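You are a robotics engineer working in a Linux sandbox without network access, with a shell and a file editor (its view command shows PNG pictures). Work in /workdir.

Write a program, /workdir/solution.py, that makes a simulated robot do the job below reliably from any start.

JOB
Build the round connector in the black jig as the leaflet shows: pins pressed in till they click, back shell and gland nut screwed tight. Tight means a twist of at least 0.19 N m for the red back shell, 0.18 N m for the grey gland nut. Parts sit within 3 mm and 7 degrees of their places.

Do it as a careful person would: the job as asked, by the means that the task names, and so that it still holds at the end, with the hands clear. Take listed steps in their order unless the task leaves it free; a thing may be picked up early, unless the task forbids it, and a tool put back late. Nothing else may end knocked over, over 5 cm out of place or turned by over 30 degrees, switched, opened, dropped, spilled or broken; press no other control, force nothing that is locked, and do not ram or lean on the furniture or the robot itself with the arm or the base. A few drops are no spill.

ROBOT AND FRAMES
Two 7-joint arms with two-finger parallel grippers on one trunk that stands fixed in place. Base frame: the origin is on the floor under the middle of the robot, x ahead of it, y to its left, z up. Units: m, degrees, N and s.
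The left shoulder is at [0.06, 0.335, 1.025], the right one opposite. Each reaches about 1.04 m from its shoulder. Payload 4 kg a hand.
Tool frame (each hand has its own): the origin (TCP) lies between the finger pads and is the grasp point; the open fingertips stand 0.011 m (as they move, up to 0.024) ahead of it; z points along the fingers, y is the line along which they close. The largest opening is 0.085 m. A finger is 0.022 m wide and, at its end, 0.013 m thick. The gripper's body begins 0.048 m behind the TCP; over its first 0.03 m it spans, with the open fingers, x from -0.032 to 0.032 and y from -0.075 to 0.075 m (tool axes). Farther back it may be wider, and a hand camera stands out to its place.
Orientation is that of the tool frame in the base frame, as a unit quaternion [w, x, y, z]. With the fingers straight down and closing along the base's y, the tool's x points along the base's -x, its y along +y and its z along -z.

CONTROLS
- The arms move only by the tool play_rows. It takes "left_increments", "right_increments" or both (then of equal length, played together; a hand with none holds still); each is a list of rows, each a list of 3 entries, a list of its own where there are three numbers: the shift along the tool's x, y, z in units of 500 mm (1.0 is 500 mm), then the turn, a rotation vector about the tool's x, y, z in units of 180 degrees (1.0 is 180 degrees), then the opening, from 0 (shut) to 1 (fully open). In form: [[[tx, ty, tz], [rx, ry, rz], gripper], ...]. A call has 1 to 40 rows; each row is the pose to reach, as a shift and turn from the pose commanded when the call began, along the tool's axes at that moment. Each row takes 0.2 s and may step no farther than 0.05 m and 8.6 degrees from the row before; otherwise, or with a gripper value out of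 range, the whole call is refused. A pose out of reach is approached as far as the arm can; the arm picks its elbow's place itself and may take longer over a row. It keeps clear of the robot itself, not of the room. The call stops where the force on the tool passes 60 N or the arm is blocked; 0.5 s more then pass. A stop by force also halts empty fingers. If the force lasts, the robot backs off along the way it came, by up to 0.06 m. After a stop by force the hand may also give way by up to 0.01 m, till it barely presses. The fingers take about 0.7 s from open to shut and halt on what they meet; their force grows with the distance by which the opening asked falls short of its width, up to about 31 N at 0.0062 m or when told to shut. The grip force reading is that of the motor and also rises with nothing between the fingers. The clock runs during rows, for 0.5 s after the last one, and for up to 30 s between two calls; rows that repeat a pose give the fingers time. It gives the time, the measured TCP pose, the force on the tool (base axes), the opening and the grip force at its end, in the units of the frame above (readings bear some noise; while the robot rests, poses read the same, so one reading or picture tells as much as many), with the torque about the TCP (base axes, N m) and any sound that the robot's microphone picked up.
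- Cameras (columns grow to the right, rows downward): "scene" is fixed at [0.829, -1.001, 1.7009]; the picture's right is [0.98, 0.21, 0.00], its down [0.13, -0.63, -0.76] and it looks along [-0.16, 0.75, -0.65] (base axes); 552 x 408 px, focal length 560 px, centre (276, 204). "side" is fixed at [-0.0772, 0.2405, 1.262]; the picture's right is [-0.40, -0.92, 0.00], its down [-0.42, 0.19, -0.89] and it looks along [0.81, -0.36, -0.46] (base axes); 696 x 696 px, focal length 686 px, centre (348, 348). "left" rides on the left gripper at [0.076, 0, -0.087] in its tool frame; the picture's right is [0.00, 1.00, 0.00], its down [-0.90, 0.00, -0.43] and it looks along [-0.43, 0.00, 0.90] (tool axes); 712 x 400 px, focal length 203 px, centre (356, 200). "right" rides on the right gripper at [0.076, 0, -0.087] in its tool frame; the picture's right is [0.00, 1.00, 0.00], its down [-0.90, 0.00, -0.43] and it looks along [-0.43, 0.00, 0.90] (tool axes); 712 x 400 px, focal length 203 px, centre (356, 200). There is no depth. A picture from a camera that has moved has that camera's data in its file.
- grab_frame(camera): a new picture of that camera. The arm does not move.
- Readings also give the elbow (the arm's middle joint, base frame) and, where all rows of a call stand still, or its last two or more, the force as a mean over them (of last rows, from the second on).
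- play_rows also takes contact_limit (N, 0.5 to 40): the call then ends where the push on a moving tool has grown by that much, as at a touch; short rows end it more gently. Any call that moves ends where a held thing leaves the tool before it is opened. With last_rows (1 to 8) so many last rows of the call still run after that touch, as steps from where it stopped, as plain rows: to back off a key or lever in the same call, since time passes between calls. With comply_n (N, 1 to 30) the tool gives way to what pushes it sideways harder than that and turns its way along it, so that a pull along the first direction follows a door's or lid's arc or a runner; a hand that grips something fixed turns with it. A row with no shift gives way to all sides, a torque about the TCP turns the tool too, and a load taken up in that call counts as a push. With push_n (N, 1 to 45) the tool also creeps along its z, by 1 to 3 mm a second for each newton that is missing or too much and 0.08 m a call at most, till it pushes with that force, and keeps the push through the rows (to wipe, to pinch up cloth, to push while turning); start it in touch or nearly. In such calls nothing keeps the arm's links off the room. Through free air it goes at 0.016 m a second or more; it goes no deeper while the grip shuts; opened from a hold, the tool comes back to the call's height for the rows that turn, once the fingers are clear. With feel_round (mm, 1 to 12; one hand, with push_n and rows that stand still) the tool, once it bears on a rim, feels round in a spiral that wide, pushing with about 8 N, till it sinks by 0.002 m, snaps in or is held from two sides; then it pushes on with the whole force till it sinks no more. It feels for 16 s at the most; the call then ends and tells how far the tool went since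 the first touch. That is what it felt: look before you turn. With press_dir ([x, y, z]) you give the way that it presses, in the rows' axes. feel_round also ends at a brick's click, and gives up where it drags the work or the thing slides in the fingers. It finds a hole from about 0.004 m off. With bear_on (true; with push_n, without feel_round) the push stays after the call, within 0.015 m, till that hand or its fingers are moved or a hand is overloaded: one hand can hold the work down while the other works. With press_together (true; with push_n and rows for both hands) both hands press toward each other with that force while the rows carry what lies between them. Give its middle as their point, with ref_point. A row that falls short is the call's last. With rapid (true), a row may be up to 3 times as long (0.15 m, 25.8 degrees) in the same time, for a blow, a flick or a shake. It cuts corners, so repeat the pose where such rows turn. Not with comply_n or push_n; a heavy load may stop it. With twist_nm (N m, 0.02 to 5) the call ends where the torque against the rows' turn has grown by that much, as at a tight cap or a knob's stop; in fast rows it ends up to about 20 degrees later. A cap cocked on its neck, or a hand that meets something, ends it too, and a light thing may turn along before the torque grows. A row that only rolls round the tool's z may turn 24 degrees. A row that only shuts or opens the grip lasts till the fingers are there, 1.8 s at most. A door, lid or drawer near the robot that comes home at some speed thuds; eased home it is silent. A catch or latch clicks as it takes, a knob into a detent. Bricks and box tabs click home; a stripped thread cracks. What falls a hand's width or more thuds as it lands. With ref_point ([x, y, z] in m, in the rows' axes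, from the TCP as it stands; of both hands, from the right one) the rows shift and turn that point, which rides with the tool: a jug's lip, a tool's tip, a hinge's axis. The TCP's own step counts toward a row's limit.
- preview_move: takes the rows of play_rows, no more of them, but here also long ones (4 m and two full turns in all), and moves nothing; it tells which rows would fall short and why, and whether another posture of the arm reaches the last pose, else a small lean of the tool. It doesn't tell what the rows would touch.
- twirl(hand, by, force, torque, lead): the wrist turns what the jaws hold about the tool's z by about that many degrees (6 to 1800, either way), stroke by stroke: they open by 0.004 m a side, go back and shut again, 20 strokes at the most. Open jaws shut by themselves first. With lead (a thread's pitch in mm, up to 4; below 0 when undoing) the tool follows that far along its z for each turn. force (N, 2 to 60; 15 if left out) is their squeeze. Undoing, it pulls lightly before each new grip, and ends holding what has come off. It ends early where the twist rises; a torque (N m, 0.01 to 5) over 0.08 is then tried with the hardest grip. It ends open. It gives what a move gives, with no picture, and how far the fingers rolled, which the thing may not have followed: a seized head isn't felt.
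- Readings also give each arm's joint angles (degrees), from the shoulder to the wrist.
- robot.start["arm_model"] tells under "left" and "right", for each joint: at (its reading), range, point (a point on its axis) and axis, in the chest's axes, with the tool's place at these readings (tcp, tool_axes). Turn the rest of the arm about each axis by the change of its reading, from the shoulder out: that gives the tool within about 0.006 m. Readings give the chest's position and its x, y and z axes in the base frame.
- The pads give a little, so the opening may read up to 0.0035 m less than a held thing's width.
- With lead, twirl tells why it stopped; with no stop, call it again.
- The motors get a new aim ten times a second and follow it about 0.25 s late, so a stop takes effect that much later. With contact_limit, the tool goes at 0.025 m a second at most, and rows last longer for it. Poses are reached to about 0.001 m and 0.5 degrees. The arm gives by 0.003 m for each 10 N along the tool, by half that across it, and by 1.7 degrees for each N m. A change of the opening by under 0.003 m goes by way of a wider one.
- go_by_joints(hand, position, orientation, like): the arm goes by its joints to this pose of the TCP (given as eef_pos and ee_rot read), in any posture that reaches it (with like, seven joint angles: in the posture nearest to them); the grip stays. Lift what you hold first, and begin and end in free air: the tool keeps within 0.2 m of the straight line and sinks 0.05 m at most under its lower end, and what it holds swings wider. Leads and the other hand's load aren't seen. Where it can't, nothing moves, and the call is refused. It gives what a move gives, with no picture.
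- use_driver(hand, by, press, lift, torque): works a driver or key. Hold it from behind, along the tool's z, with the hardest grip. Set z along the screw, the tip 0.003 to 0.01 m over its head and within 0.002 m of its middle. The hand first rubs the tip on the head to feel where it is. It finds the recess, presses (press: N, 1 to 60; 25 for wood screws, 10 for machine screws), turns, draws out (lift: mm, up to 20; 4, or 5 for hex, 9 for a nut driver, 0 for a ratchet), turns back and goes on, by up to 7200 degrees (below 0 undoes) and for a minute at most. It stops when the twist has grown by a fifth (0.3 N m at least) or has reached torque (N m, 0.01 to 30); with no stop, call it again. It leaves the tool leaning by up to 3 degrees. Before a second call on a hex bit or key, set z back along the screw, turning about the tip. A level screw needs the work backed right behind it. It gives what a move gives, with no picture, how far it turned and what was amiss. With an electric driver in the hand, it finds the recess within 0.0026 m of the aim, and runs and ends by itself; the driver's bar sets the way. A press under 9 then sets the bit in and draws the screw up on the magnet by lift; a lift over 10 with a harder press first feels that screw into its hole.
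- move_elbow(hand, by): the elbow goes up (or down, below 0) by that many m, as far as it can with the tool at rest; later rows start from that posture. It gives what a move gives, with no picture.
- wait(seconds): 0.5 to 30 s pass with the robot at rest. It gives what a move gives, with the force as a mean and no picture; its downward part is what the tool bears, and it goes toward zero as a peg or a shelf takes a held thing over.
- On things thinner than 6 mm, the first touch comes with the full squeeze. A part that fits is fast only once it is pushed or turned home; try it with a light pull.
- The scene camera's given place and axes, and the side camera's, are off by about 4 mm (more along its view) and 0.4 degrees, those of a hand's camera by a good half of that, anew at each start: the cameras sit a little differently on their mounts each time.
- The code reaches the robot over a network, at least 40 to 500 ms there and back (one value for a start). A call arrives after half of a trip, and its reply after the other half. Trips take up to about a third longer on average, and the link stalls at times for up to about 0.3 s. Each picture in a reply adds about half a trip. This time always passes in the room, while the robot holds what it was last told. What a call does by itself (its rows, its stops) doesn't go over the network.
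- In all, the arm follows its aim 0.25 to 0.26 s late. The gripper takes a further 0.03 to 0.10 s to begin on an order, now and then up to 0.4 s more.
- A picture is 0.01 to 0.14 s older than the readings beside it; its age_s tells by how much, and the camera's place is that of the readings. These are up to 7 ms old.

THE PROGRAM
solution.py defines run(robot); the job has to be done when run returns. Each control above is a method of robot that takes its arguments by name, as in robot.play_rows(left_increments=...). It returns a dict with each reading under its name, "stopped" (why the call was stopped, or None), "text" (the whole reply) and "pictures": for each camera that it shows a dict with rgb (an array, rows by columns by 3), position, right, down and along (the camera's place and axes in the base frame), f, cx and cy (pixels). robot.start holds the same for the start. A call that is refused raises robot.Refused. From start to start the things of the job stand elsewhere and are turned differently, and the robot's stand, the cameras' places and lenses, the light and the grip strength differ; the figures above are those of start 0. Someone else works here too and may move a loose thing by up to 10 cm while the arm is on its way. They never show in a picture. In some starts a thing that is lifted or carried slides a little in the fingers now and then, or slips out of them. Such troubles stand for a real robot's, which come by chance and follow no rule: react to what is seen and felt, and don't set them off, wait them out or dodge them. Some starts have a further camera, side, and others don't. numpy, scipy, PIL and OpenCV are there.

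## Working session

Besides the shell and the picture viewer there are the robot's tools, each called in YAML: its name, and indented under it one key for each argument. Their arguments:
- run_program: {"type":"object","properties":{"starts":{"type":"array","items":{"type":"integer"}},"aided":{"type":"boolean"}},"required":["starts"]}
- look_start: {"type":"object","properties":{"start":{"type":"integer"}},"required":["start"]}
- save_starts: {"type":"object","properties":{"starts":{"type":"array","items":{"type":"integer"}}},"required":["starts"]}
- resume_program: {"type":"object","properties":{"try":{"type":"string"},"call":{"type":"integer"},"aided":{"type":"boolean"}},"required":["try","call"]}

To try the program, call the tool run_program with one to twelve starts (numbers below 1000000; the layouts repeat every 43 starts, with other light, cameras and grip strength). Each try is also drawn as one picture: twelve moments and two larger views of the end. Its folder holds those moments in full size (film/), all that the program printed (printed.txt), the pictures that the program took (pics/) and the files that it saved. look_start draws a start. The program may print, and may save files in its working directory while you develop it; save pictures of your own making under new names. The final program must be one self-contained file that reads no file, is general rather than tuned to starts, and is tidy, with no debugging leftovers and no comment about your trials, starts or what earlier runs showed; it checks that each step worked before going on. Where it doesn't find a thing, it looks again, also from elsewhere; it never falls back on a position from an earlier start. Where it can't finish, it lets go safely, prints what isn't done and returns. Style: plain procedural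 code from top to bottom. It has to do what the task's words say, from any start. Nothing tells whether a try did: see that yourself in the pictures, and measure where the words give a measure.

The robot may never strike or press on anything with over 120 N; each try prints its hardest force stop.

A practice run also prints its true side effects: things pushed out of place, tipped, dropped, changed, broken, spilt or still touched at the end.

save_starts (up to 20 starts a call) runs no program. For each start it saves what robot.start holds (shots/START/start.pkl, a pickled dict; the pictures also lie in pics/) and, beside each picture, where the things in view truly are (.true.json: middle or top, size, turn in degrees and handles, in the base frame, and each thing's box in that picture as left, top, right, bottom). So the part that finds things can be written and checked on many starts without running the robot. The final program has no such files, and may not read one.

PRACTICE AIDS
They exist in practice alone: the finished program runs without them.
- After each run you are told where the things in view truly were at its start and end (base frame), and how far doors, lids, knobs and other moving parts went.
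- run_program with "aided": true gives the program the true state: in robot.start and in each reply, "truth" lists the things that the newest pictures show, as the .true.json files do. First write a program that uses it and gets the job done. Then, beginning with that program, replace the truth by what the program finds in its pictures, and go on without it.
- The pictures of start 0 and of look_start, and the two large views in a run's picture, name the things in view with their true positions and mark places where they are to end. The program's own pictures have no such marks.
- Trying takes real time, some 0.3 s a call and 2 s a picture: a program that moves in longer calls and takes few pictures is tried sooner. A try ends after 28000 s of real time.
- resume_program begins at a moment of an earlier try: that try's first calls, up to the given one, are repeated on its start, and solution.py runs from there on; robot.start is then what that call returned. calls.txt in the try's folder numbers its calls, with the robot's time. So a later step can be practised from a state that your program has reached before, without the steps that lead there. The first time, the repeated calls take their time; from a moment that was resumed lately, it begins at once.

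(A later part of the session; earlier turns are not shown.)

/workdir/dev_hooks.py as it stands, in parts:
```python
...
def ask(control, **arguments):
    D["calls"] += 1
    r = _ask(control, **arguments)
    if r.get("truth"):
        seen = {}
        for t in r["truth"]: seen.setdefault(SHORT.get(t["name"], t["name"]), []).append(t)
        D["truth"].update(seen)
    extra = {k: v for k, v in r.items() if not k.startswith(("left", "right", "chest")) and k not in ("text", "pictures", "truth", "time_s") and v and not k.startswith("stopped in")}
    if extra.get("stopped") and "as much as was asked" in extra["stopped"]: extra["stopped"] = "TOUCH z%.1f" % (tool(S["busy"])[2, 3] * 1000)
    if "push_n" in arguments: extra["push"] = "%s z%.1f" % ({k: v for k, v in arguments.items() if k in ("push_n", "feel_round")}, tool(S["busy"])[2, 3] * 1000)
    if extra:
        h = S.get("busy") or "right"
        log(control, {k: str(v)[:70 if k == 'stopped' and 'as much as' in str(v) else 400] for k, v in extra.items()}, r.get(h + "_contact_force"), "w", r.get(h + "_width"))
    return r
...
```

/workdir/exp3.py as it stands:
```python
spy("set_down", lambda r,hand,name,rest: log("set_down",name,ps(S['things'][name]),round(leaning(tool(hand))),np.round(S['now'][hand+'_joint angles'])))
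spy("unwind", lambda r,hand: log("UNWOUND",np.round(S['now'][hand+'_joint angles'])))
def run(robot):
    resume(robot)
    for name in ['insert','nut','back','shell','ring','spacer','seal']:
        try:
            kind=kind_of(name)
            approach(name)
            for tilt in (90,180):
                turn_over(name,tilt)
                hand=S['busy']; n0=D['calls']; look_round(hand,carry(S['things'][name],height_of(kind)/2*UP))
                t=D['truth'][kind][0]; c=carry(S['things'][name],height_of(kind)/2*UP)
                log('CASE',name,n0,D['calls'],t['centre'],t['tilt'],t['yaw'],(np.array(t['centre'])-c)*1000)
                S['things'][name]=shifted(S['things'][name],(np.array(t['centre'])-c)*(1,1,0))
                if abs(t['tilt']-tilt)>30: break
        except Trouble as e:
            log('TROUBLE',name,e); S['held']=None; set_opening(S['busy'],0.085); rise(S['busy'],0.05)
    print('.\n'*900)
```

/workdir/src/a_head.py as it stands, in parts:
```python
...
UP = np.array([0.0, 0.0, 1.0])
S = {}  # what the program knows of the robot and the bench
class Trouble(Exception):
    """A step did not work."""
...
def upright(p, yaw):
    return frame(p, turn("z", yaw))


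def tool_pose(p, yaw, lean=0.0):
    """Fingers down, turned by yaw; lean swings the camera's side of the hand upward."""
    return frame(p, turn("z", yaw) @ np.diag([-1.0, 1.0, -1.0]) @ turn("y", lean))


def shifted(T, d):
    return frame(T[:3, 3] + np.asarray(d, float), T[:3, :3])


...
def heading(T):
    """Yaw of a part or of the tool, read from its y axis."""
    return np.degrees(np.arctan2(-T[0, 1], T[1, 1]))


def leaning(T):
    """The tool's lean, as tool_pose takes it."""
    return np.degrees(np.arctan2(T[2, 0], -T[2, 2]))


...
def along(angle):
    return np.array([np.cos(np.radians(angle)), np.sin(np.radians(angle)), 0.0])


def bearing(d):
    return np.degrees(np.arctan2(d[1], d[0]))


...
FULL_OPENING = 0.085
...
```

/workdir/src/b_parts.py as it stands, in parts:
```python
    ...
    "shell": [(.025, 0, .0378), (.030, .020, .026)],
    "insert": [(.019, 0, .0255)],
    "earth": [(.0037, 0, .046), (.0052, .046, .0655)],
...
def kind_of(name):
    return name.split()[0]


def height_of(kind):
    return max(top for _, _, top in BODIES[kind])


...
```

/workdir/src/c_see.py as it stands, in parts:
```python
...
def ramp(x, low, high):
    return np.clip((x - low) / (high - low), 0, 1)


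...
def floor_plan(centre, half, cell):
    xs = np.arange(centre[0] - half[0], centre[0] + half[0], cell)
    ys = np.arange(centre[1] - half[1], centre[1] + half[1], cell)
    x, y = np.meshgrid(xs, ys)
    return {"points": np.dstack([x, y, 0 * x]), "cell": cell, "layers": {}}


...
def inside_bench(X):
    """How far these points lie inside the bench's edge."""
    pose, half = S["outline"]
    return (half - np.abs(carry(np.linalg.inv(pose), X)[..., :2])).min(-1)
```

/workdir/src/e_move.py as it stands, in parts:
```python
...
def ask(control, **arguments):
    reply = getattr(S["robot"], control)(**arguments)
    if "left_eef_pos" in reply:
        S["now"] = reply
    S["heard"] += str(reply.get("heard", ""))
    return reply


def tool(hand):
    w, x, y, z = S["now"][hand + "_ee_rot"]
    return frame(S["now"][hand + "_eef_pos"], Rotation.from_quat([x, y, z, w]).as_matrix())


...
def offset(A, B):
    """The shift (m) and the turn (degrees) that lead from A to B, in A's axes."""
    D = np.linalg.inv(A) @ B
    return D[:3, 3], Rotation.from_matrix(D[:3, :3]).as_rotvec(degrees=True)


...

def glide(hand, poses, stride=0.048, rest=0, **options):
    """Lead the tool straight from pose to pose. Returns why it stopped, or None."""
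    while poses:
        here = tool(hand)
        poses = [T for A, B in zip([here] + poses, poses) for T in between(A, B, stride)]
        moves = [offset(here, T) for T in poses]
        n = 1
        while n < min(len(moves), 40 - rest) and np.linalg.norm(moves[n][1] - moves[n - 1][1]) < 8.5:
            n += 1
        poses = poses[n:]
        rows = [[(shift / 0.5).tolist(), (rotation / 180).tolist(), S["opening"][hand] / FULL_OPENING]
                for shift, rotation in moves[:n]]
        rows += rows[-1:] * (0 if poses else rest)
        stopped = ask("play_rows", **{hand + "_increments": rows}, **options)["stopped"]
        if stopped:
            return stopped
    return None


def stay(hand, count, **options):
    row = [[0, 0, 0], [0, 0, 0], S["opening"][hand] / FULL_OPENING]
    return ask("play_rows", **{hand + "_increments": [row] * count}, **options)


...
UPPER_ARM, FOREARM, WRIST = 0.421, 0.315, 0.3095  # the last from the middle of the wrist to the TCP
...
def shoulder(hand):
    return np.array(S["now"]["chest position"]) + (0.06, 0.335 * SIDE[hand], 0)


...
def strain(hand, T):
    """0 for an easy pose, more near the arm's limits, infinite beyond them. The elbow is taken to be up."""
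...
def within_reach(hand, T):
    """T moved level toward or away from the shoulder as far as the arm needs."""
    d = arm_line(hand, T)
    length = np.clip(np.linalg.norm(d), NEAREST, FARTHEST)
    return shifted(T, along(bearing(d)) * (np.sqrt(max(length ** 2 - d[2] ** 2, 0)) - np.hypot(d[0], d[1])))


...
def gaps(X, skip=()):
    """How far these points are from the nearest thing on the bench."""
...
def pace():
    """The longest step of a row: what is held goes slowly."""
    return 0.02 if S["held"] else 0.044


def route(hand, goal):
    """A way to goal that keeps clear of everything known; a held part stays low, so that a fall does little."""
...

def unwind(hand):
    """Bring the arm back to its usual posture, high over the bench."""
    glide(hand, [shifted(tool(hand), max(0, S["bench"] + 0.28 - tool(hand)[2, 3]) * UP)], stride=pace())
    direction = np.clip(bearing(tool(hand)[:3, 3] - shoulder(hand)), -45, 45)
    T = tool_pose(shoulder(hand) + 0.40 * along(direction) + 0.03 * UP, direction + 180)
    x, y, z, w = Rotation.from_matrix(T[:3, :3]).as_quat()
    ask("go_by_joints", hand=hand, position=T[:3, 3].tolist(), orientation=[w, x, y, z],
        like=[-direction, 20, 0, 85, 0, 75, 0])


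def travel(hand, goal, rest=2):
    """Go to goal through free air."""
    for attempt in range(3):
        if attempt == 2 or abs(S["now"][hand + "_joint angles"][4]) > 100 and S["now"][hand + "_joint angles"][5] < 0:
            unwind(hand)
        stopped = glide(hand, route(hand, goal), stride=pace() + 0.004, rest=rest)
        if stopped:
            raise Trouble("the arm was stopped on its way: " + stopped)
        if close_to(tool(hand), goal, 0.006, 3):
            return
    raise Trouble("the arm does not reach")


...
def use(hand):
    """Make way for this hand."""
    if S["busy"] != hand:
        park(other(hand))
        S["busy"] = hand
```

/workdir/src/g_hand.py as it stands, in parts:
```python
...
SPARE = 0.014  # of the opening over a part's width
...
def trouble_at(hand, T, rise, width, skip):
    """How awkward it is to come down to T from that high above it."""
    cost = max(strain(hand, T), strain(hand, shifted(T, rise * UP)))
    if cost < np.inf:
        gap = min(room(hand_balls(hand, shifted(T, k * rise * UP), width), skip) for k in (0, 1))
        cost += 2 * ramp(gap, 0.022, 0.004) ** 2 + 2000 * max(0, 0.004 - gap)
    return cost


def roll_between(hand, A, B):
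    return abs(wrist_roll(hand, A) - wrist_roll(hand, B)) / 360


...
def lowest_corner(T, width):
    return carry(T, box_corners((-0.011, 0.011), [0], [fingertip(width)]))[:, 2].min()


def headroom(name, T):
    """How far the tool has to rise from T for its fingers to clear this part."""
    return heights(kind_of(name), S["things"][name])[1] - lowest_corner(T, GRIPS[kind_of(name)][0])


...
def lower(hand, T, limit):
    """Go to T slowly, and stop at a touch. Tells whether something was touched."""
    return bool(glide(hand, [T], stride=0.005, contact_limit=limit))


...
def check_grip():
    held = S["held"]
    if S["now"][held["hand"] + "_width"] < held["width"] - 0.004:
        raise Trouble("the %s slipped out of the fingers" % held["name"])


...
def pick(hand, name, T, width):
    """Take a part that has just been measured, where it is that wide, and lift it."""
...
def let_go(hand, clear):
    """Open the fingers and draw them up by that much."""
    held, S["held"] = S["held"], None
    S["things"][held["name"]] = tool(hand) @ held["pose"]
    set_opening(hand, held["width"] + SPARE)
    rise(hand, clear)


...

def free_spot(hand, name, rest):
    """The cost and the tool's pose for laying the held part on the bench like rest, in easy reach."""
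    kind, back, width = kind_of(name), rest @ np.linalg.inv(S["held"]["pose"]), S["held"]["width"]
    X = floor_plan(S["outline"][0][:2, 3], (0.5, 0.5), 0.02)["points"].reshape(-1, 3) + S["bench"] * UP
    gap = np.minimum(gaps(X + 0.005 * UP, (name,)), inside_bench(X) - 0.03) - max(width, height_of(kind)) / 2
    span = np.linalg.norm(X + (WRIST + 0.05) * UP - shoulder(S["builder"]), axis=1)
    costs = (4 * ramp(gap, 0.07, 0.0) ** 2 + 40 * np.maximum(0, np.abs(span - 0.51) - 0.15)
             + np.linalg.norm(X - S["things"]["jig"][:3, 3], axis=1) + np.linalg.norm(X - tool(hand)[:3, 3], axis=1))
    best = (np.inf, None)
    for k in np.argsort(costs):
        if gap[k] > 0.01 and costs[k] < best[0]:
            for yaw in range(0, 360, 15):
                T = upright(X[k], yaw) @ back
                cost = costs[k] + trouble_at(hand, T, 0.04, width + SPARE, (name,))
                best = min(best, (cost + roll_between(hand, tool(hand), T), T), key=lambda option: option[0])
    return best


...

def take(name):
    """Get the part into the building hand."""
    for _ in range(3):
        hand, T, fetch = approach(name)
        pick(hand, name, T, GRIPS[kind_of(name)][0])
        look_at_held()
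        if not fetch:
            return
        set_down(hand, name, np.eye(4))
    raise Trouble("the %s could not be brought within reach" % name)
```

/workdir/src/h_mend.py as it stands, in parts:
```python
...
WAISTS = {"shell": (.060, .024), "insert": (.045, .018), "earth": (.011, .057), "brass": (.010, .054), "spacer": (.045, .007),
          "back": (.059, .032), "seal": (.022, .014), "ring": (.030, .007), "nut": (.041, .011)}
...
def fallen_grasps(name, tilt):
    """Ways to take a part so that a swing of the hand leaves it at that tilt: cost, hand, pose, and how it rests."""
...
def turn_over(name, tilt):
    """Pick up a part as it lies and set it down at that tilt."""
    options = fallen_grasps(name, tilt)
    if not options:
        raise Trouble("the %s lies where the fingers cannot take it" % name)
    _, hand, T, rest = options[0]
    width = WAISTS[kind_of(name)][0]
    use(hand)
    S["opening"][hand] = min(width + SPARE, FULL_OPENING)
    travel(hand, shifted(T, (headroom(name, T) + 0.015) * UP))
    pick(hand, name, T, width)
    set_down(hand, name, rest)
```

resume_program:
  try: "018_start7"
  call: 57
  aided: false

```text
start 7: the program ran to its end; ended at 182 s after 13 calls; force stops 0; side effects: pc insert is still touched; picture: runs/020_start7/film.png
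truly, at the start (base frame, m): flanged shell middle [0.469, 0.123, 0.759], turned -118.0 degrees; orange insert middle [0.563, -0.087, 0.753], turned -46.0 degrees; white pin spacer middle [0.521, -0.033, 0.746], turned 123.0 degrees; black rubber seal middle [0.6, 0.203, 0.751], turned 109.0 degrees; yellow clamp ring middle [0.67, 0.1, 0.746], turned 89.0 degrees; green earth pin middle [0.554, 0.168, 0.777], turned -47.0 degrees; brass pin middle [0.507, 0.217, 0.778], turned -47.0 degrees; brass pin middle [0.53, 0.192, 0.778], turned -47.0 degrees; brass pin middle [0.577, 0.143, 0.778], turned -47.0 degrees; brass pin middle [0.6, 0.118, 0.778], turned -47.0 degrees; red back shell middle [0.739, -0.197, 0.778], turned -41.0 degrees; grey gland nut middle [0.681, -0.095, 0.753], turned -60.0 degrees; pin rack middle [0.554, 0.168, 0.765], turned -47.0 degrees; leaflet middle [0.785, 0.229, 0.873], turned -44.0 degrees; door lever middle [0.573, 0.731, 1.021], turned to -0.0 degrees (shut 0.0, open 40.0)
truly, at the end (base frame, m): flanged shell middle [0.469, 0.123, 0.759], turned -118.0 degrees; orange insert middle [0.452, 0.106, 1.136], turned -85.0 degrees; white pin spacer middle [0.521, -0.033, 0.746], turned 123.0 degrees; black rubber seal middle [0.6, 0.203, 0.751], turned 109.0 degrees; yellow clamp ring middle [0.67, 0.1, 0.746], turned 89.0 degrees; green earth pin middle [0.554, 0.168, 0.777], turned -47.0 degrees; brass pin middle [0.507, 0.217, 0.778], turned -47.0 degrees; brass pin middle [0.53, 0.192, 0.778], turned -47.0 degrees; brass pin middle [0.577, 0.143, 0.778], turned -47.0 degrees; brass pin middle [0.6, 0.118, 0.778], turned -47.0 degrees; red back shell middle [0.739, -0.197, 0.778], turned -41.0 degrees; grey gland nut middle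 [0.681, -0.095, 0.753], turned -60.0 degrees; pin rack middle [0.554, 0.168, 0.765], turned -47.0 degrees
truly, parts that move: door lever turns from 0 (shut) to 40 (open) degrees: -0 at the start, -0 to -0 on the way, -0 at the end; door turns from 0 (shut) to 100 (open) degrees: 0 at the start, 0 to 0 on the way, 0 at the end
[  24.   83.  -69.  137.  104.  118. -176.] (383.1 132.2 771.8 y-165.0 t47.1)
[   5.   35.  -90.  124.   74.   97. -138.] (385.3 131.9 1020.5 y-164.9 t47.0) 46.99974026732864
True 0.4 0.03 -30 it found no way there; nothing moved
True 0.5 0.03 -30 [35. 26.  9. 71. -4. 83.  4.] 156.6
True 0.4 -0.1 -30 [ 14.  22. -20. 106.   9.  55.  -8.] 158.9
True 0.45 0.03 0 [-1. 20. -0. 81.  0. 80.  1.] 161.1
True 0.33 0.03 50 [-61.   4. -11. 100.   1.  75.  -0.] 164.6
True 0.45 0.12 -30 [28. 19. -2. 66.  1. 96.  0.] 169.4
False 0.4 0.03 -30 [27. 12. -3. 91.  1. 77.  0.] 171.2
False 0.5 0.03 -30 [28. 26. -3. 71.  1. 83. -0.] 172.9
False 0.4 -0.1 -30 [ 26.  20.  -4. 106.   2.  54.  -1.] 175.2
False 0.45 0.03 0 [ 3. 19.  6. 81. -2. 80.  3.] 177.2
False 0.33 0.03 50 [-25.   4.  28. 102.  -2.  75.   3.] 179.3
False 0.45 0.12 -30 [ 22.  20. -11.  65.   4.  96.  -2.] 182.0
```

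```bash
cd /workdir && python - <<'E'
p='src/e_move.py'; s=open(p).read()
s=s.replace('''    reply = getattr(S["robot"], control)(**arguments)
''','''    try:
        reply = getattr(S["robot"], control)(**arguments)
    except S["robot"].Refused as refusal:
        raise Trouble("the robot refused: %s" % refusal)
''')
s=s.replace('''def glide(hand''','''def row(hand, shift, rotation):
    return [(shift / 0.5).tolist(), (rotation / 180).tolist(), S["opening"][hand] / FULL_OPENING]


def glide(hand''')
s=s.replace('''        rows = [[(shift / 0.5).tolist(), (rotation / 180).tolist(), S["opening"][hand] / FULL_OPENING]
                for shift, rotation in moves[:n]]
''','''        rows = [row(hand, *move) for move in moves[:n]]
''')
s=s.replace('''    row = [[0, 0, 0], [0, 0, 0], S["opening"][hand] / FULL_OPENING]
    return ask("play_rows", **{hand + "_increments": [row] * count}, **options)''','''    return ask("play_rows", **{hand + "_increments": [row(hand, np.zeros(3), np.zeros(3))] * count}, **options)''')
a=s.index('def unwind'); b=s.index('def travel')
s=s[:a]+'''def reachable(hand, goal):
    """Whether there is a free way to goal that the arm can follow."""
    try:
        way = route(hand, goal)
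    except Trouble:
        return False
    rows = [row(hand, *offset(tool(hand), T)) for T in way[::-(len(way) // 40 + 1)][::-1]]
    return "fall short" not in ask("preview_move", **{hand + "_increments": rows})["text"]


def unwind(hand):
    """Bring the arm back to its usual posture, high over the bench."""
    glide(hand, [shifted(tool(hand), max(0, S["bench"] + 0.28 - tool(hand)[2, 3]) * UP)], stride=pace())
    direction = np.clip(bearing(tool(hand)[:3, 3] - shoulder(hand)), -45, 45)
    for distance in (0.5, 0.42, 0.56, 0.34):
        T = tool_pose(shoulder(hand) + distance * along(direction) + 0.05 * UP, direction + 180)
        x, y, z, w = Rotation.from_matrix(T[:3, :3]).as_quat()
        try:
            ask("go_by_joints", hand=hand, position=T[:3, 3].tolist(), orientation=[w, x, y, z],
                like=[-direction, 20, 0, 85, 0, 75, 0])
            return
        except Trouble:
            continue


'''+s[b:]
open(p,'w').write(s)

p='src/g_hand.py'; s=open(p).read()
s=s.replace('''    cost = max(strain(hand, T), strain(hand, shifted(T, rise * UP)))
    if cost < np.inf:
''','''    cost = max(strain(hand, T), strain(hand, shifted(T, rise * UP)))
    for share in (0.85, 0.7, 0.55, 0.4, 0.2) if abs(leaning(T)) > 20 else ():
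        if cost < np.inf and strain(hand, within_reach(hand, tool_pose(T[:3, 3], heading(T), share * leaning(T)))) > 1.5:
            cost = np.inf
    if cost < np.inf:
''')
a=s.index('def free_spot'); b=s.index('def take(')
s=s[:a]+'''def free_spots(hand, name, rest):
    """The tool's poses for laying the held part on the bench like rest, in easy reach, best first."""
    kind, back, width = kind_of(name), rest @ np.linalg.inv(S["held"]["pose"]), S["held"]["width"]
    X = floor_plan(S["outline"][0][:2, 3], (0.5, 0.5), 0.02)["points"].reshape(-1, 3) + S["bench"] * UP
    gap = np.minimum(gaps(X + 0.005 * UP, (name,)), inside_bench(X) - 0.04) - max(width, height_of(kind)) / 2
    span = np.linalg.norm(X + (WRIST + 0.05) * UP - shoulder(S["builder"]), axis=1)
    costs = (4 * ramp(gap, 0.07, 0.0) ** 2 + 40 * np.maximum(0, np.abs(span - 0.51) - 0.15)
             + np.linalg.norm(X - S["things"]["jig"][:3, 3], axis=1) + np.linalg.norm(X - tool(hand)[:3, 3], axis=1))
    options, least = [], 12.0
    for k in np.argsort(costs):
        if gap[k] > 0.006 and costs[k] < least + 1:
            for T in (upright(X[k], yaw) @ back for yaw in range(0, 360, 20)):
                cost = costs[k] + trouble_at(hand, T, 0.04, width + SPARE, (name,)) + roll_between(hand, tool(hand), T)
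                options, least = options + [(cost, T)], min(least, cost)
    return [T for cost, T in sorted(options, key=lambda option: option[0]) if cost < least + 3]


def set_down(hand, name, rest):
    """Lay the held part on a free spot of the bench."""
    for T in free_spots(hand, name, rest)[:40:3]:
        above = shifted(T, (0.012 + max(0, S["bench"] - lowest_corner(T, S["held"]["width"]))) * UP)
        if reachable(hand, above):
            travel(hand, above)
            check_grip()
            lower(hand, shifted(T, -0.012 * UP), 3)
            place = T @ S["held"]["pose"]
            let_go(hand, height_of(kind_of(name)) + 0.01)
            S["things"][name] = place
            return
    raise Trouble("there is no free spot for the %s" % name)


'''+s[b:]
open(p,'w').write(s)

p='src/h_mend.py'; s=open(p).read()
a=s.index('    options = fallen_grasps(name, tilt)')
s=s[:a]+'''    width = WAISTS[kind_of(name)][0]
    for _, hand, T, rest in fallen_grasps(name, tilt)[:8]:
        use(hand)
        S["opening"][hand] = min(width + SPARE, FULL_OPENING)
        above = shifted(T, (headroom(name, T) + 0.015) * UP)
        if reachable(hand, above):
            travel(hand, above)
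            pick(hand, name, T, width)
            set_down(hand, name, rest)
            return
    raise Trouble("the %s lies where the fingers cannot take it" % name)
'''
open(p,'w').write(s)
p='src/b_parts.py'; s=open(p).read()
s=s.replace('"insert": [(.019, 0, .0255)],','"insert": [(.019, 0, .0255)],')
open(p,'w').write(s)
E
sed -i 's/not k.startswith("stopped in")}/not k.startswith("stopped in") and control != "preview_move"}\n    if control == "preview_move" and "short" in r["text"]: log("preview", r["text"][:150])/' dev_hooks.py
python build.py exp3.py runs/017_start7/state_0016_begun.pkl
```

```text
(no output)
```

resume_program:
  try: "017_start7"
  call: 16
  aided: true

```text
start 7: the program ran to its end; ended at 537 s after 233 calls; force stops 0; side effects: none; picture: runs/021_start7/film.png
truly, at the start (base frame, m): flanged shell middle [0.469, 0.123, 0.759], turned -118.0 degrees; orange insert middle [0.563, -0.087, 0.753], turned -46.0 degrees; white pin spacer middle [0.521, -0.033, 0.746], turned 123.0 degrees; black rubber seal middle [0.6, 0.203, 0.751], turned 109.0 degrees; yellow clamp ring middle [0.67, 0.1, 0.746], turned 89.0 degrees; green earth pin middle [0.554, 0.168, 0.777], turned -47.0 degrees; brass pin middle [0.507, 0.217, 0.778], turned -47.0 degrees; brass pin middle [0.53, 0.192, 0.778], turned -47.0 degrees; brass pin middle [0.577, 0.143, 0.778], turned -47.0 degrees; brass pin middle [0.6, 0.118, 0.778], turned -47.0 degrees; red back shell middle [0.739, -0.197, 0.778], turned -41.0 degrees; grey gland nut middle [0.681, -0.095, 0.753], turned -60.0 degrees; pin rack middle [0.554, 0.168, 0.765], turned -47.0 degrees; leaflet middle [0.785, 0.229, 0.873], turned -44.0 degrees; door lever middle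 [0.573, 0.731, 1.021], turned to -0.0 degrees (shut 0.0, open 40.0)
truly, at the end (base frame, m): flanged shell middle [0.469, 0.126, 0.759], turned -118.0 degrees; orange insert middle [0.562, -0.086, 0.753], turned -44.0 degrees; white pin spacer middle [0.475, 0.259, 0.763], turned 170.0 degrees; black rubber seal middle [0.636, -0.105, 0.751], turned 23.0 degrees; yellow clamp ring middle [0.735, -0.13, 0.754], turned 109.0 degrees; green earth pin middle [0.554, 0.168, 0.777], turned -47.0 degrees; brass pin middle [0.507, 0.217, 0.778], turned -47.0 degrees; brass pin middle [0.53, 0.192, 0.778], turned -47.0 degrees; brass pin middle [0.577, 0.143, 0.778], turned -47.0 degrees; brass pin middle [0.6, 0.118, 0.778], turned -47.0 degrees; red back shell middle [0.394, 0.159, 0.778], turned 125.0 degrees; grey gland nut middle [0.534, 0.021, 0.761], turned -30.0 degrees; pin rack middle [0.554, 0.168, 0.765], turned -47.0 degrees; door lever middle [0.573, 0.731, 1.021], turned to -0.0 degrees (shut 0.0, open 40.0); door middle [0.369, 0.935, 0.999], turned to 0.0 degrees (shut 0.0, open 100.0); leaflet middle [0.785, 0.229, 0.873], turned -44.0 degrees
truly, parts that move: door lever turns from 0 (shut) to 40 (open) degrees: -0 at the start, -0 to -0 on the way, -0 at the end; door turns from 0 (shut) to 100 (open) degrees: 0 at the start, 0 to 0 on the way, 0 at the end
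.9 y45.0 t0.0) False
[206 430s] look_for seal True (599.5 203.5 739.8 y0.0 t0.0) q 0.91
[206 430s]        ERR [-0.5  0.5 -0.2] tilt 0 dyaw 0.0
[206 430s] choose seal left (599.5 203.5 777.9 y45.0 t0.0) False
[216 443s] picked seal [ 2.96 -0.01 30.78] axis [-9.77  0.03]
[220 463s] play_rows {'stopped': 'TOUCH z758.6'} [0.3, 0.4, 0.0] w 0.0212
[222 465s] set_down seal (704.1 -157.5 750.6 y-160.0 t90.0) 80 [  77.  103.   83.   33.   -5.   61. -101.]
[230 481s] CASE seal 222 230 [0.693, -0.161, 0.751] 90 -70.0 [-0.75  0.25  0.44]
[241 504s] picked seal [14.01  0.12 14.18] axis [-56.48  -0.48]
[246 526s] UNWOUND [  4.  28. -26.  67.  12.  88.  -9.]
[247 534s] TROUBLE seal the arm does not reach
.
.
.
.
.
.
.
.
.
.
.
.
.
.
.
.
.
.
.
.
.
.
.
.
.
.
.
.
.
.
.
.
.
.
.
.
.
.
.
.
.
.
.
.
.
.
.
.
.
.
.
.
.
.
.
.
.
.
.
.
.
.
.
.
.
.
.
.
.
.
.
.
.
.
.
.
.
.
.
.
.
.
.
.
.
.
.
.
.
.
.
.
.
.
.
.
.
.
.
.
.
.
.
.
.
.
.
.
.
.
.
.
.
.
.
.
.
.
.
.
.
.
.
.
.
.
.
.
.
.
.
.
.
.
.
.
.
.
.
.
.
.
.
.
.
.
.
.
.
.
.
.
.
.
.
.
.
.
.
.
.
.
.
.
.
.
.
.
.
.
.
.
.
.
.
.
.
.
.
.
.
.
.
.
.
.
.
.
.
.
.
.
.
.
.
.
.
.
.
.
.
.
.
.
.
.
.
.
.
.
.
.
.
.
.
.
.
.
.
.
.
.
.
.
.
.
.
.
.
.
.
.
.
.
.
.
.
.
.
.
.
.
.
.
.
.
.
.
.
.
.
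.
.
.
.
.
.
.
.
.
.
.
.
.
.
.
.
.
.
.
.
.
.
.
.
.
.
.
.
.
.
.
.
.
.
.
.
.
.
.
.
.
.
.
.
.
.
.
.
.
.
.
.
.
.
.
.
.
.
.
.
.
.
.
.
.
.
.
.
.
.
.
.
.
.
.
.
.
.
.
.
.
.
.
.
.
.
.
.
.
.
.
.
.
.
.
.
.
.
.
.
.
.
.
.
.
.
.
.
.
.
.
.
.
.
.
.
.
.
.
.
.
.
.
.
.
.
.
.
.
.
.
.
.
.
.
.
.
.
.
.
.
.
.
.
.
.
.
.
.
.
.
.
.
.
.
.
.
.
.
.
.
.
.
.
.
.
.
.
.
.
.
.
.
.
.
.
.
.
.
.
.
.
.
.
.
.
.
.
.
.
.
.
.
.
.
.
.
.
.
.
.
.
.
.
.
.
.
.
.
.
.
.
.
.
.
.
.
.
.
.
.
.
.
.
.
.
.
.
.
.
.
.
.
.
.
.
.
.
.
.
.
.
.
.
.
.
.
.
.
.
.
.
.
.
.
.
.
.
.
.
.
.
.
.
.
.
.
.
.
.
.
.
.
.
.
.
.
.
.
.
.
.
.
.
.
.
.
.
.
.
.
.
.
.
.
.
.
.
.
.
.
.
.
.
.
.
.
.
.
.
.
.
.
.
.
.
.
.
.
.
.
.
.
.
.
.
.
.
.
.
.
.
.
.
.
.
.
.
.
.
.
.
.
.
.
.
.
.
.
.
.
.
.
.
.
.
.
.
.
.
.
.
.
.
.
.
.
.
.
.
.
.
.
.
.
.
.
.
.
.
.
.
.
.
.
.
.
.
.
.
.
.
.
.
.
.
.
.
.
.
.
.
.
.
.
.
.
.
.
.
.
.
.
.
.
.
.
.
.
.
.
.
.
.
.
.
.
.
.
.
.
.
.
.
.
.
.
.
.
.
.
.
.
.
.
.
.
.
.
.
.
.
.
.
.
.
.
.
.
.
.
.
.
.
.
.
.
.
.
.
.
.
.
.
.
.
.
.
.
.
.
.
.
.
.
.
.
.
.
.
.
.
.
.
.
.
.
.
.
.
.
.
.
.
.
.
.
.
.
.
.
.
.
.
.
.
.
.
.
.
.
.
.
.
.
.
.
.
.
.
.
.
.
.
.
.
.
.
.
.
.
.
.
.
.
.
.
.
.
.
.
.
.
.
.
.
.
.
.
.
.
.
.
.
.
.
.
.
.
.
.
.
.
.
.
.
.
.
.
.
.
.
.
.
.
.
.
.
.
.
.
.
.
.
.
.
.
.
.
.
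.
.
.
.
.
.
.
.
.
.
.
.
.
.
.
.
.
.
.
.
.
.
.
.
.
.
.
.
.
.
.
.
.
.
.
.
.
.
.
.
.
.
.
.
.
.
.
.
.
```

```bash
cd /workdir; grep -v "ERR\|choose\|look_for\|^\.$\|TOUCH" runs/021_start7/printed.txt | cut -c1-220
```

```text
[21 59s] preview left hand would fall short: row 26, 27, 28, 29 (row 26: joint 7 at its end (1 is at the shoulder); short by 0.001 m and 26.0 degrees; another posture 
[30 74s] picked insert [ 9.01 -0.05 29.86] axis [-28.83   0.17]
[31 74s] preview left hand would fall short: row 20, 21, 22, 23, 24, 25, 26, 27, 28, 29, 30, 31, 32 (row 20: joint 7 at its end (1 is at the shoulder); short by 0.0 m 
[32 74s] preview left hand would fall short: row 20, 21, 22, 23, 24, 25, 26, 27, 28, 29, 30 (row 20: joint 7 at its end (1 is at the shoulder); short by 0.001 m and 11
[33 74s] preview left hand would fall short: row 20, 21, 22, 23, 24, 25, 26, 27, 28, 29, 30 (row 20: joint 7 at its end (1 is at the shoulder); short by 0.001 m and 11
[33 74s] TROUBLE insert there is no free spot for the insert
[47 106s] picked nut [ 3.85  0.   26.11] axis [-19.78  -0.02]
[52 118s] set_down nut (540.3 30.0 760.3 y-120.0 t90.0) 70 [  77.   85.   49.   51.   12.   86. -117.]
[60 134s] CASE nut 52 60 [0.534, 0.021, 0.761] 90 -30.0 [0.25 2.25 0.74]
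[61 134s] preview left hand would fall short: row 25, 26, 27, 28, 29, 30, 31, 32 (row 25: joint 7 at its end (1 is at the shoulder); short by 0.002 m and 83.0 degrees; 
[62 134s] preview left hand would fall short: row 25, 26, 27, 28, 29, 30, 31, 32, 33 (row 25: joint 7 at its end (1 is at the shoulder); short by 0.001 m and 92.0 degre
[71 153s] picked nut [11.05 -0.03 13.7 ] axis [-56.39   0.13]
[72 153s] preview right hand would fall short: row 21, 22 (row 21: the arm would meet the robot's body; short by 0.023 m and 18.0 degrees; no clear posture reaches the 
[73 153s] preview right hand would fall short: row 20, 21, 22 (row 20: the arm would meet the robot's body; short by 0.005 m and 5.0 degrees; no clear posture reaches t
[74 153s] preview right hand would fall short: row 20, 21, 22 (row 20: the arm would meet the robot's body; short by 0.006 m and 7.0 degrees; no clear posture reaches t
[75 153s] preview right hand would fall short: row 21, 22 (row 21: the arm would meet the robot's body; short by 0.01 m and 10.0 degrees; no clear posture reaches the l
[75 153s] TROUBLE nut there is no free spot for the nut
[91 193s] picked back [-24.02  -0.2   32.71] axis [43.84  0.38]
[96 208s] set_down back (374.9 191.4 768.8 y-60.0 t90.0) -40 [46. 48. 14. 82.  6. 87. 24.]
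[104 225s] CASE back 96 104 [0.394, 0.158, 0.769] 91 34.0 [ 0.25 -0.75  0.24]
[118 250s] picked back [27.93  0.07 -3.44] axis [-49.56  -0.12]
[123 259s] set_down back (393.8 158.7 815.1 y-100.0 t0.0) 60 [  4.  86. -80.  62.  21.  72.  88.]
[131 275s] CASE back 123 131 [0.394, 0.159, 0.778] 180 125.0 [0.25 0.25 0.59]
[143 300s] picked shell [ 3.79 -0.02 35.72] axis [-10.     0.04]
[144 300s] preview left hand would fall short: row 8, 9, 10, 11, 12, 13, 14, 15, 16, 17, 18, 19, 20, 21, 22, 23 (row 8: joint 1 at its end (1 is at the shoulder); short 
[145 300s] preview left hand would fall short: row 10, 11, 12, 13, 14, 15, 16, 17, 18, 19, 20, 21, 22 (row 10: joint 1 at its end (1 is at the shoulder); short by 0.021 
[146 300s] preview left hand would fall short: row 8, 9, 10, 11, 12, 13, 14, 15, 16, 17, 18, 19, 20, 21, 22, 23 (row 8: joint 1 at its end (1 is at the shoulder); short 
[147 300s] preview left hand would fall short: row 10, 11, 12, 13, 14, 15, 16, 17, 18, 19, 20, 21, 22, 23 (row 10: joint 1 at its end (1 is at the shoulder); short by 0.
[148 300s] preview left hand would fall short: row 9, 10, 11, 12, 13, 14, 15, 16, 17, 18, 19, 20, 21, 22 (row 9: joint 1 at its end (1 is at the shoulder); short by 0.02
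[149 300s] preview left hand would fall short: row 11, 12, 13, 14, 15, 16, 17, 18, 19, 20, 21, 22, 23 (row 11: joint 1 at its end (1 is at the shoulder); short by 0.01 m
[150 300s] preview left hand would fall short: row 8, 9, 10, 11, 12, 13, 14, 15, 16, 17, 18, 19, 20, 21, 22, 23 (row 8: joint 1 at its end (1 is at the shoulder); short 
[150 300s] TROUBLE shell there is no free spot for the shell
[156 328s] UNWOUND [30. 26. 17. 68. -7. 87.  7.]
[164 340s] picked ring [ 2.14  0.02 26.48] axis [-10.24  -0.17]
[170 355s] set_down ring (739.2 -119.3 754.7 y20.0 t90.0) 78 [  75.   98.   74.   43.    4.   50. -102.]
[178 372s] CASE ring 170 178 [0.735, -0.13, 0.754] 90 109.0 [ 1.25 -8.75 -0.66]
[178 372s] TROUBLE ring the ring lies where the fingers cannot take it
[188 387s] picked spacer [ 3.73 -0.02 25.59] axis [-19.43   0.1 ]
[193 401s] set_down spacer (472.7 252.8 762.3 y80.0 t90.0) 70 [-26.  69.   2.  86. -50.  88. 160.]
[201 418s] CASE spacer 193 201 [0.475, 0.259, 0.763] 90 170.0 [1.25 0.25 0.74]
[201 418s] TROUBLE spacer the spacer lies where the fingers cannot take it
[216 443s] picked seal [ 2.96 -0.01 30.78] axis [-9.77  0.03]
[222 465s] set_down seal (704.1 -157.5 750.6 y-160.0 t90.0) 80 [  77.  103.   83.   33.   -5.   61. -101.]
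[230 481s] CASE seal 222 230 [0.693, -0.161, 0.751] 90 -70.0 [-0.75  0.25  0.44]
[241 504s] picked seal [14.01  0.12 14.18] axis [-56.48  -0.48]
[246 526s] UNWOUND [  4.  28. -26.  67.  12.  88.  -9.]
[247 534s] TROUBLE seal the arm does not reach
```

```bash
cd /workdir; ls; wc -l src/*; cat src/a_head.py src/b_parts.py
```

```text
build.py
cal0.py
data.py
dev_hooks.py
dims.py
exp.py
exp1.py
exp2.py
exp3.py
exp4.py
heldset.py
lib0.py
meas.py
off.py
pics
rect.py
runs
sheet.py
shots
show.sh
solution.py
src
start0
t.py
tmp
  104 src/a_head.py
  116 src/b_parts.py
  201 src/c_see.py
  155 src/d_fit.py
  282 src/e_move.py
  134 src/f_find.py
  262 src/g_hand.py
   50 src/h_mend.py
  122 src/i_job.py
 1426 total
"""Build the round connector in the black jig, in the order of the leaflet.

Every part is found in the pictures, measured closely with a hand camera, picked up,
measured again in the hand, set into its place by feel and checked before the next one.
Units are m, degrees and N. A pose is a 4 x 4 matrix; a part's frame has its origin in the
middle of its foot and z up.
"""
import cv2
import numpy as np
from scipy.ndimage import gaussian_filter1d
from scipy.optimize import least_squares
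from scipy.spatial.transform import Rotation

HANDS = ("left", "right")
UP = np.array([0.0, 0.0, 1.0])
S = {}  # what the program knows of the robot and the bench


class Trouble(Exception):
    """A step did not work."""


# ---------------------------------------------------------------- poses

def frame(p=(0, 0, 0), R=None):
    T = np.eye(4)
    T[:3, 3] = p
    if R is not None:
        T[:3, :3] = R
    return T


def turn(axis, angle):
    return Rotation.from_euler(axis, angle, degrees=True).as_matrix()


def upright(p, yaw):
    return frame(p, turn("z", yaw))


def tool_pose(p, yaw, lean=0.0):
    """Fingers down, turned by yaw; lean swings the camera's side of the hand upward."""
    return frame(p, turn("z", yaw) @ np.diag([-1.0, 1.0, -1.0]) @ turn("y", lean))


def shifted(T, d):
    return frame(T[:3, 3] + np.asarray(d, float), T[:3, :3])


def nudged(T, v):
    """T after a shift v[:3] and a turn v[3:] (radians), both in its own axes."""
    return T @ frame(v[:3], Rotation.from_rotvec(v[3:6]).as_matrix())


def carry(T, X):
    return X @ T[:3, :3].T + T[:3, 3]


def heading(T):
    """Yaw of a part or of the tool, read from its y axis."""
    return np.degrees(np.arctan2(-T[0, 1], T[1, 1]))


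def leaning(T):
    """The tool's lean, as tool_pose takes it."""
    return np.degrees(np.arctan2(T[2, 0], -T[2, 2]))


def slant(T):
    return np.degrees(np.arccos(min(1.0, abs(T[2, 2]))))


def wrap(angle, period=360.0):
    return (angle + period / 2) % period - period / 2


def along(angle):
    return np.array([np.cos(np.radians(angle)), np.sin(np.radians(angle)), 0.0])


def bearing(d):
    return np.degrees(np.arctan2(d[1], d[0]))


def apart(A, B):
    """Level distance between two poses."""
    return float(np.linalg.norm(A[:2, 3] - B[:2, 3]))


# ---------------------------------------------------------------- the hand

CAMERA_AXES = np.array([[0.0, -0.9027, -0.4303], [1.0, 0.0, 0.0], [0.0, -0.4303, 0.9027]])
CAMERA = frame((0.0757, 0.0, -0.087), Rotation.from_matrix(CAMERA_AXES).as_matrix())
FULL_OPENING = 0.085


def fingertip(width):
    """How far the fingertips stand ahead of the TCP at this opening."""
    return np.sqrt(0.0575 ** 2 - (width / 2 - 0.0055) ** 2) - 0.0331


def box_corners(xs, ys, zs):
    return np.array([(x, y, z) for x in xs for y in ys for z in zs])


# ---------------------------------------------------------------- the parts

# Colour steps, seen going from outside an edge to inside it; ANY takes a step of any kind.
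LIGHT, RED, WARM, GREEN, ANY = np.array([(.3, .5, .2), (1, 0, 0), (.7, 0, -.7), (-.7, .7, 0), (0, 0, 0)])
HOLES = [0.0145 * along(90 + 72 * k) for k in range(5)]  # the first takes the earth pin


def edge(points, tangents, step):
    return np.column_stack([points, tangents, np.tile(step, (len(points), 1))])


def arc(r, z, step, centre=(0, 0), start=0, end=360, n=32):
    angles = start + (np.arange(n) + 0.5) / n * (end - start)
    points = [(centre[0], centre[1], z) + r * along(a) for a in angles]
    return edge(points, [along(a + 90) for a in angles], step)


def line(p, q, step, n=14):
    p, d = np.array(p, float), np.subtract(q, p)
    return edge(p + np.outer((np.arange(n) + 0.5) / n, d), np.tile(d / np.linalg.norm(d), (n, 1)), step)


def polygon(corners, z, step, gap, spacing=0.004):
    """The sides of a level polygon, leaving a gap at each corner."""
    corners = np.array([(x, y, z) for x, y in corners])
    sides = []
    for p, q in zip(corners, np.roll(corners, -1, axis=0)):
        length = np.linalg.norm(q - p)
        trim = (q - p) * gap / length
        sides.append(line(p + trim, q - trim, step, max(6, int(length / spacing))))
    return np.vstack(sides)


def belt(r, z, slope, step, phase):
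    """Points round a thing at this height, with the normals of its surface."""
    outward = np.array([along(a) for a in phase + np.arange(0, 360, 6)])
    return edge(r * outward + z * UP, np.cos(slope) * outward + np.sin(slope) * UP, step)


def wall(r, bottom, top, step, n=10):
    return [belt(r, z, 0, step, 0) for z in np.linspace(bottom + 0.002, top - 0.002, n)]


def dome(r, z, across, up, step):
    """A rounded edge that runs from radius r at height z that far in and up."""
    return [belt(r - across * (1 - np.cos(a)), z + up * np.sin(a), np.arctan2(across * np.sin(a), up * np.cos(a)), step, 3 * k)
            for k, a in enumerate(np.linspace(0.1, 1.2, 9))]


# The sharp edges that a hand camera sees on each kind of thing.
EDGES = {
    "jig": [polygon([(.046, -.046), (.046, .046), (-.046, .046), (-.046, -.046)], .030, -LIGHT, .007),
            arc(.0045, .031, WARM, (-.035, -.035))],
    "shell": [polygon([(.0298, -.0298), (.0298, .0298), (-.0298, .0298), (-.0298, -.018), (-.018, -.0298)],
                      .026, ANY, .002),
              arc(.002, .026, WARM, (-.0214, -.0214), n=20), arc(.023, .0378, -LIGHT, start=-55, end=235, n=20),
              arc(.025, .0378, ANY, n=20)]
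             + [arc(.002, .026, -LIGHT, (x * .0242, y * .0242), n=16) for x, y in ((1, 1), (1, -1), (-1, 1))],
    "insert": [arc(.0226, .026, RED, start=-55, end=235), line((-.01, -.019, .026), (.01, -.019, .026), RED, 8),
               arc(.00715, .026, GREEN, HOLES[0], n=20), arc(.00415, .0255, -RED, HOLES[0], n=14)]
              + [arc(.0033, .0255, -RED, hole, n=14) for hole in HOLES[1:]],
    "earth": [arc(.0052, .0655, ANY, n=24), arc(.0022, .066, ANY, n=12), arc(.0054, .046, GREEN, n=20),
              arc(.0037, .003, ANY, n=16)],
    "brass": [arc(.0044, .063, WARM, n=24), arc(.0023, .063, -RED, n=12), arc(.0047, .043, ANY, n=20),
              arc(.003, .0025, ANY, n=16)],
    "spacer": [arc(.0225, .012, LIGHT)] + [arc(.0062, .012, -LIGHT, hole, n=16) for hole in HOLES],
    "back": [arc(.0296, .050, WARM), arc(.0114, .0753, -RED), arc(.015, .0753, RED)],
    "seal": [arc(.0109, .022, ANY), arc(.0062, .022, -LIGHT, n=20), arc(.0109, .0008, -LIGHT)],
    "ring": [arc(.0149, .0115, WARM), arc(.0112, .0115, -WARM), arc(.0149, 0, WARM)],
    "nut": [arc(.0081, .0262, ANY), arc(.0207, 0, ANY)],
}
EDGES = {kind: np.vstack(edges) for kind, edges in EDGES.items()}

# The round sides, whose outline depends on where the camera is.
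SIDES = {
    "earth": wall(.0037, .002, .046, ANY, 6) + wall(.0054, .046, .066, GREEN),
    "brass": wall(.003, .002, .043, ANY, 6) + wall(.0047, .043, .063, WARM),
    "back": wall(.0292, 0, .050, WARM),
    "seal": wall(.011, 0, .022, -LIGHT),
    "nut": wall(.0207, 0, .017, ANY, 6) + dome(.0207, .017, .0095, .0113, ANY),
}
SIDES = {kind: np.vstack(sides) for kind, sides in SIDES.items()}

# Each kind as a stack of cylinders: radius, bottom and top.
BODIES = {
    "jig": [(.046, 0, .030)],
    "shell": [(.025, 0, .0378), (.030, .020, .026)],
    "insert": [(.019, 0, .0255)],
    "earth": [(.0037, 0, .046), (.0052, .046, .0655)],
    "brass": [(.003, 0, .043), (.0046, .043, .063)],
    "slab": [(.2, 0, .049)],  # the rack, as it hides its pins
    "spacer": [(.0225, 0, .012)],
    "back": [(.029, 0, .050), (.015, .050, .0753)],
    "seal": [(.0108, 0, .022)],
    "ring": [(.0149, 0, .0115)],
    "nut": [(.0205, 0, .018), (.014, .018, .026)],
}

# The turn after which a thing looks the same again; round things are left out.
PERIOD = {"jig": 360, "shell": 360, "insert": 360, "spacer": 72}


def kind_of(name):
    return name.split()[0]


def height_of(kind):
    return max(top for _, _, top in BODIES[kind])


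def heights(kind, pose):
    """The heights of the lowest and the highest point of a part."""
    ends = [pose[2, 3] + z * pose[2, 2] + side * r * np.hypot(pose[2, 0], pose[2, 1])
            for r, bottom, top in BODIES[kind] for z in (bottom, top) for side in (1, -1)]
    return min(ends), max(ends)
```

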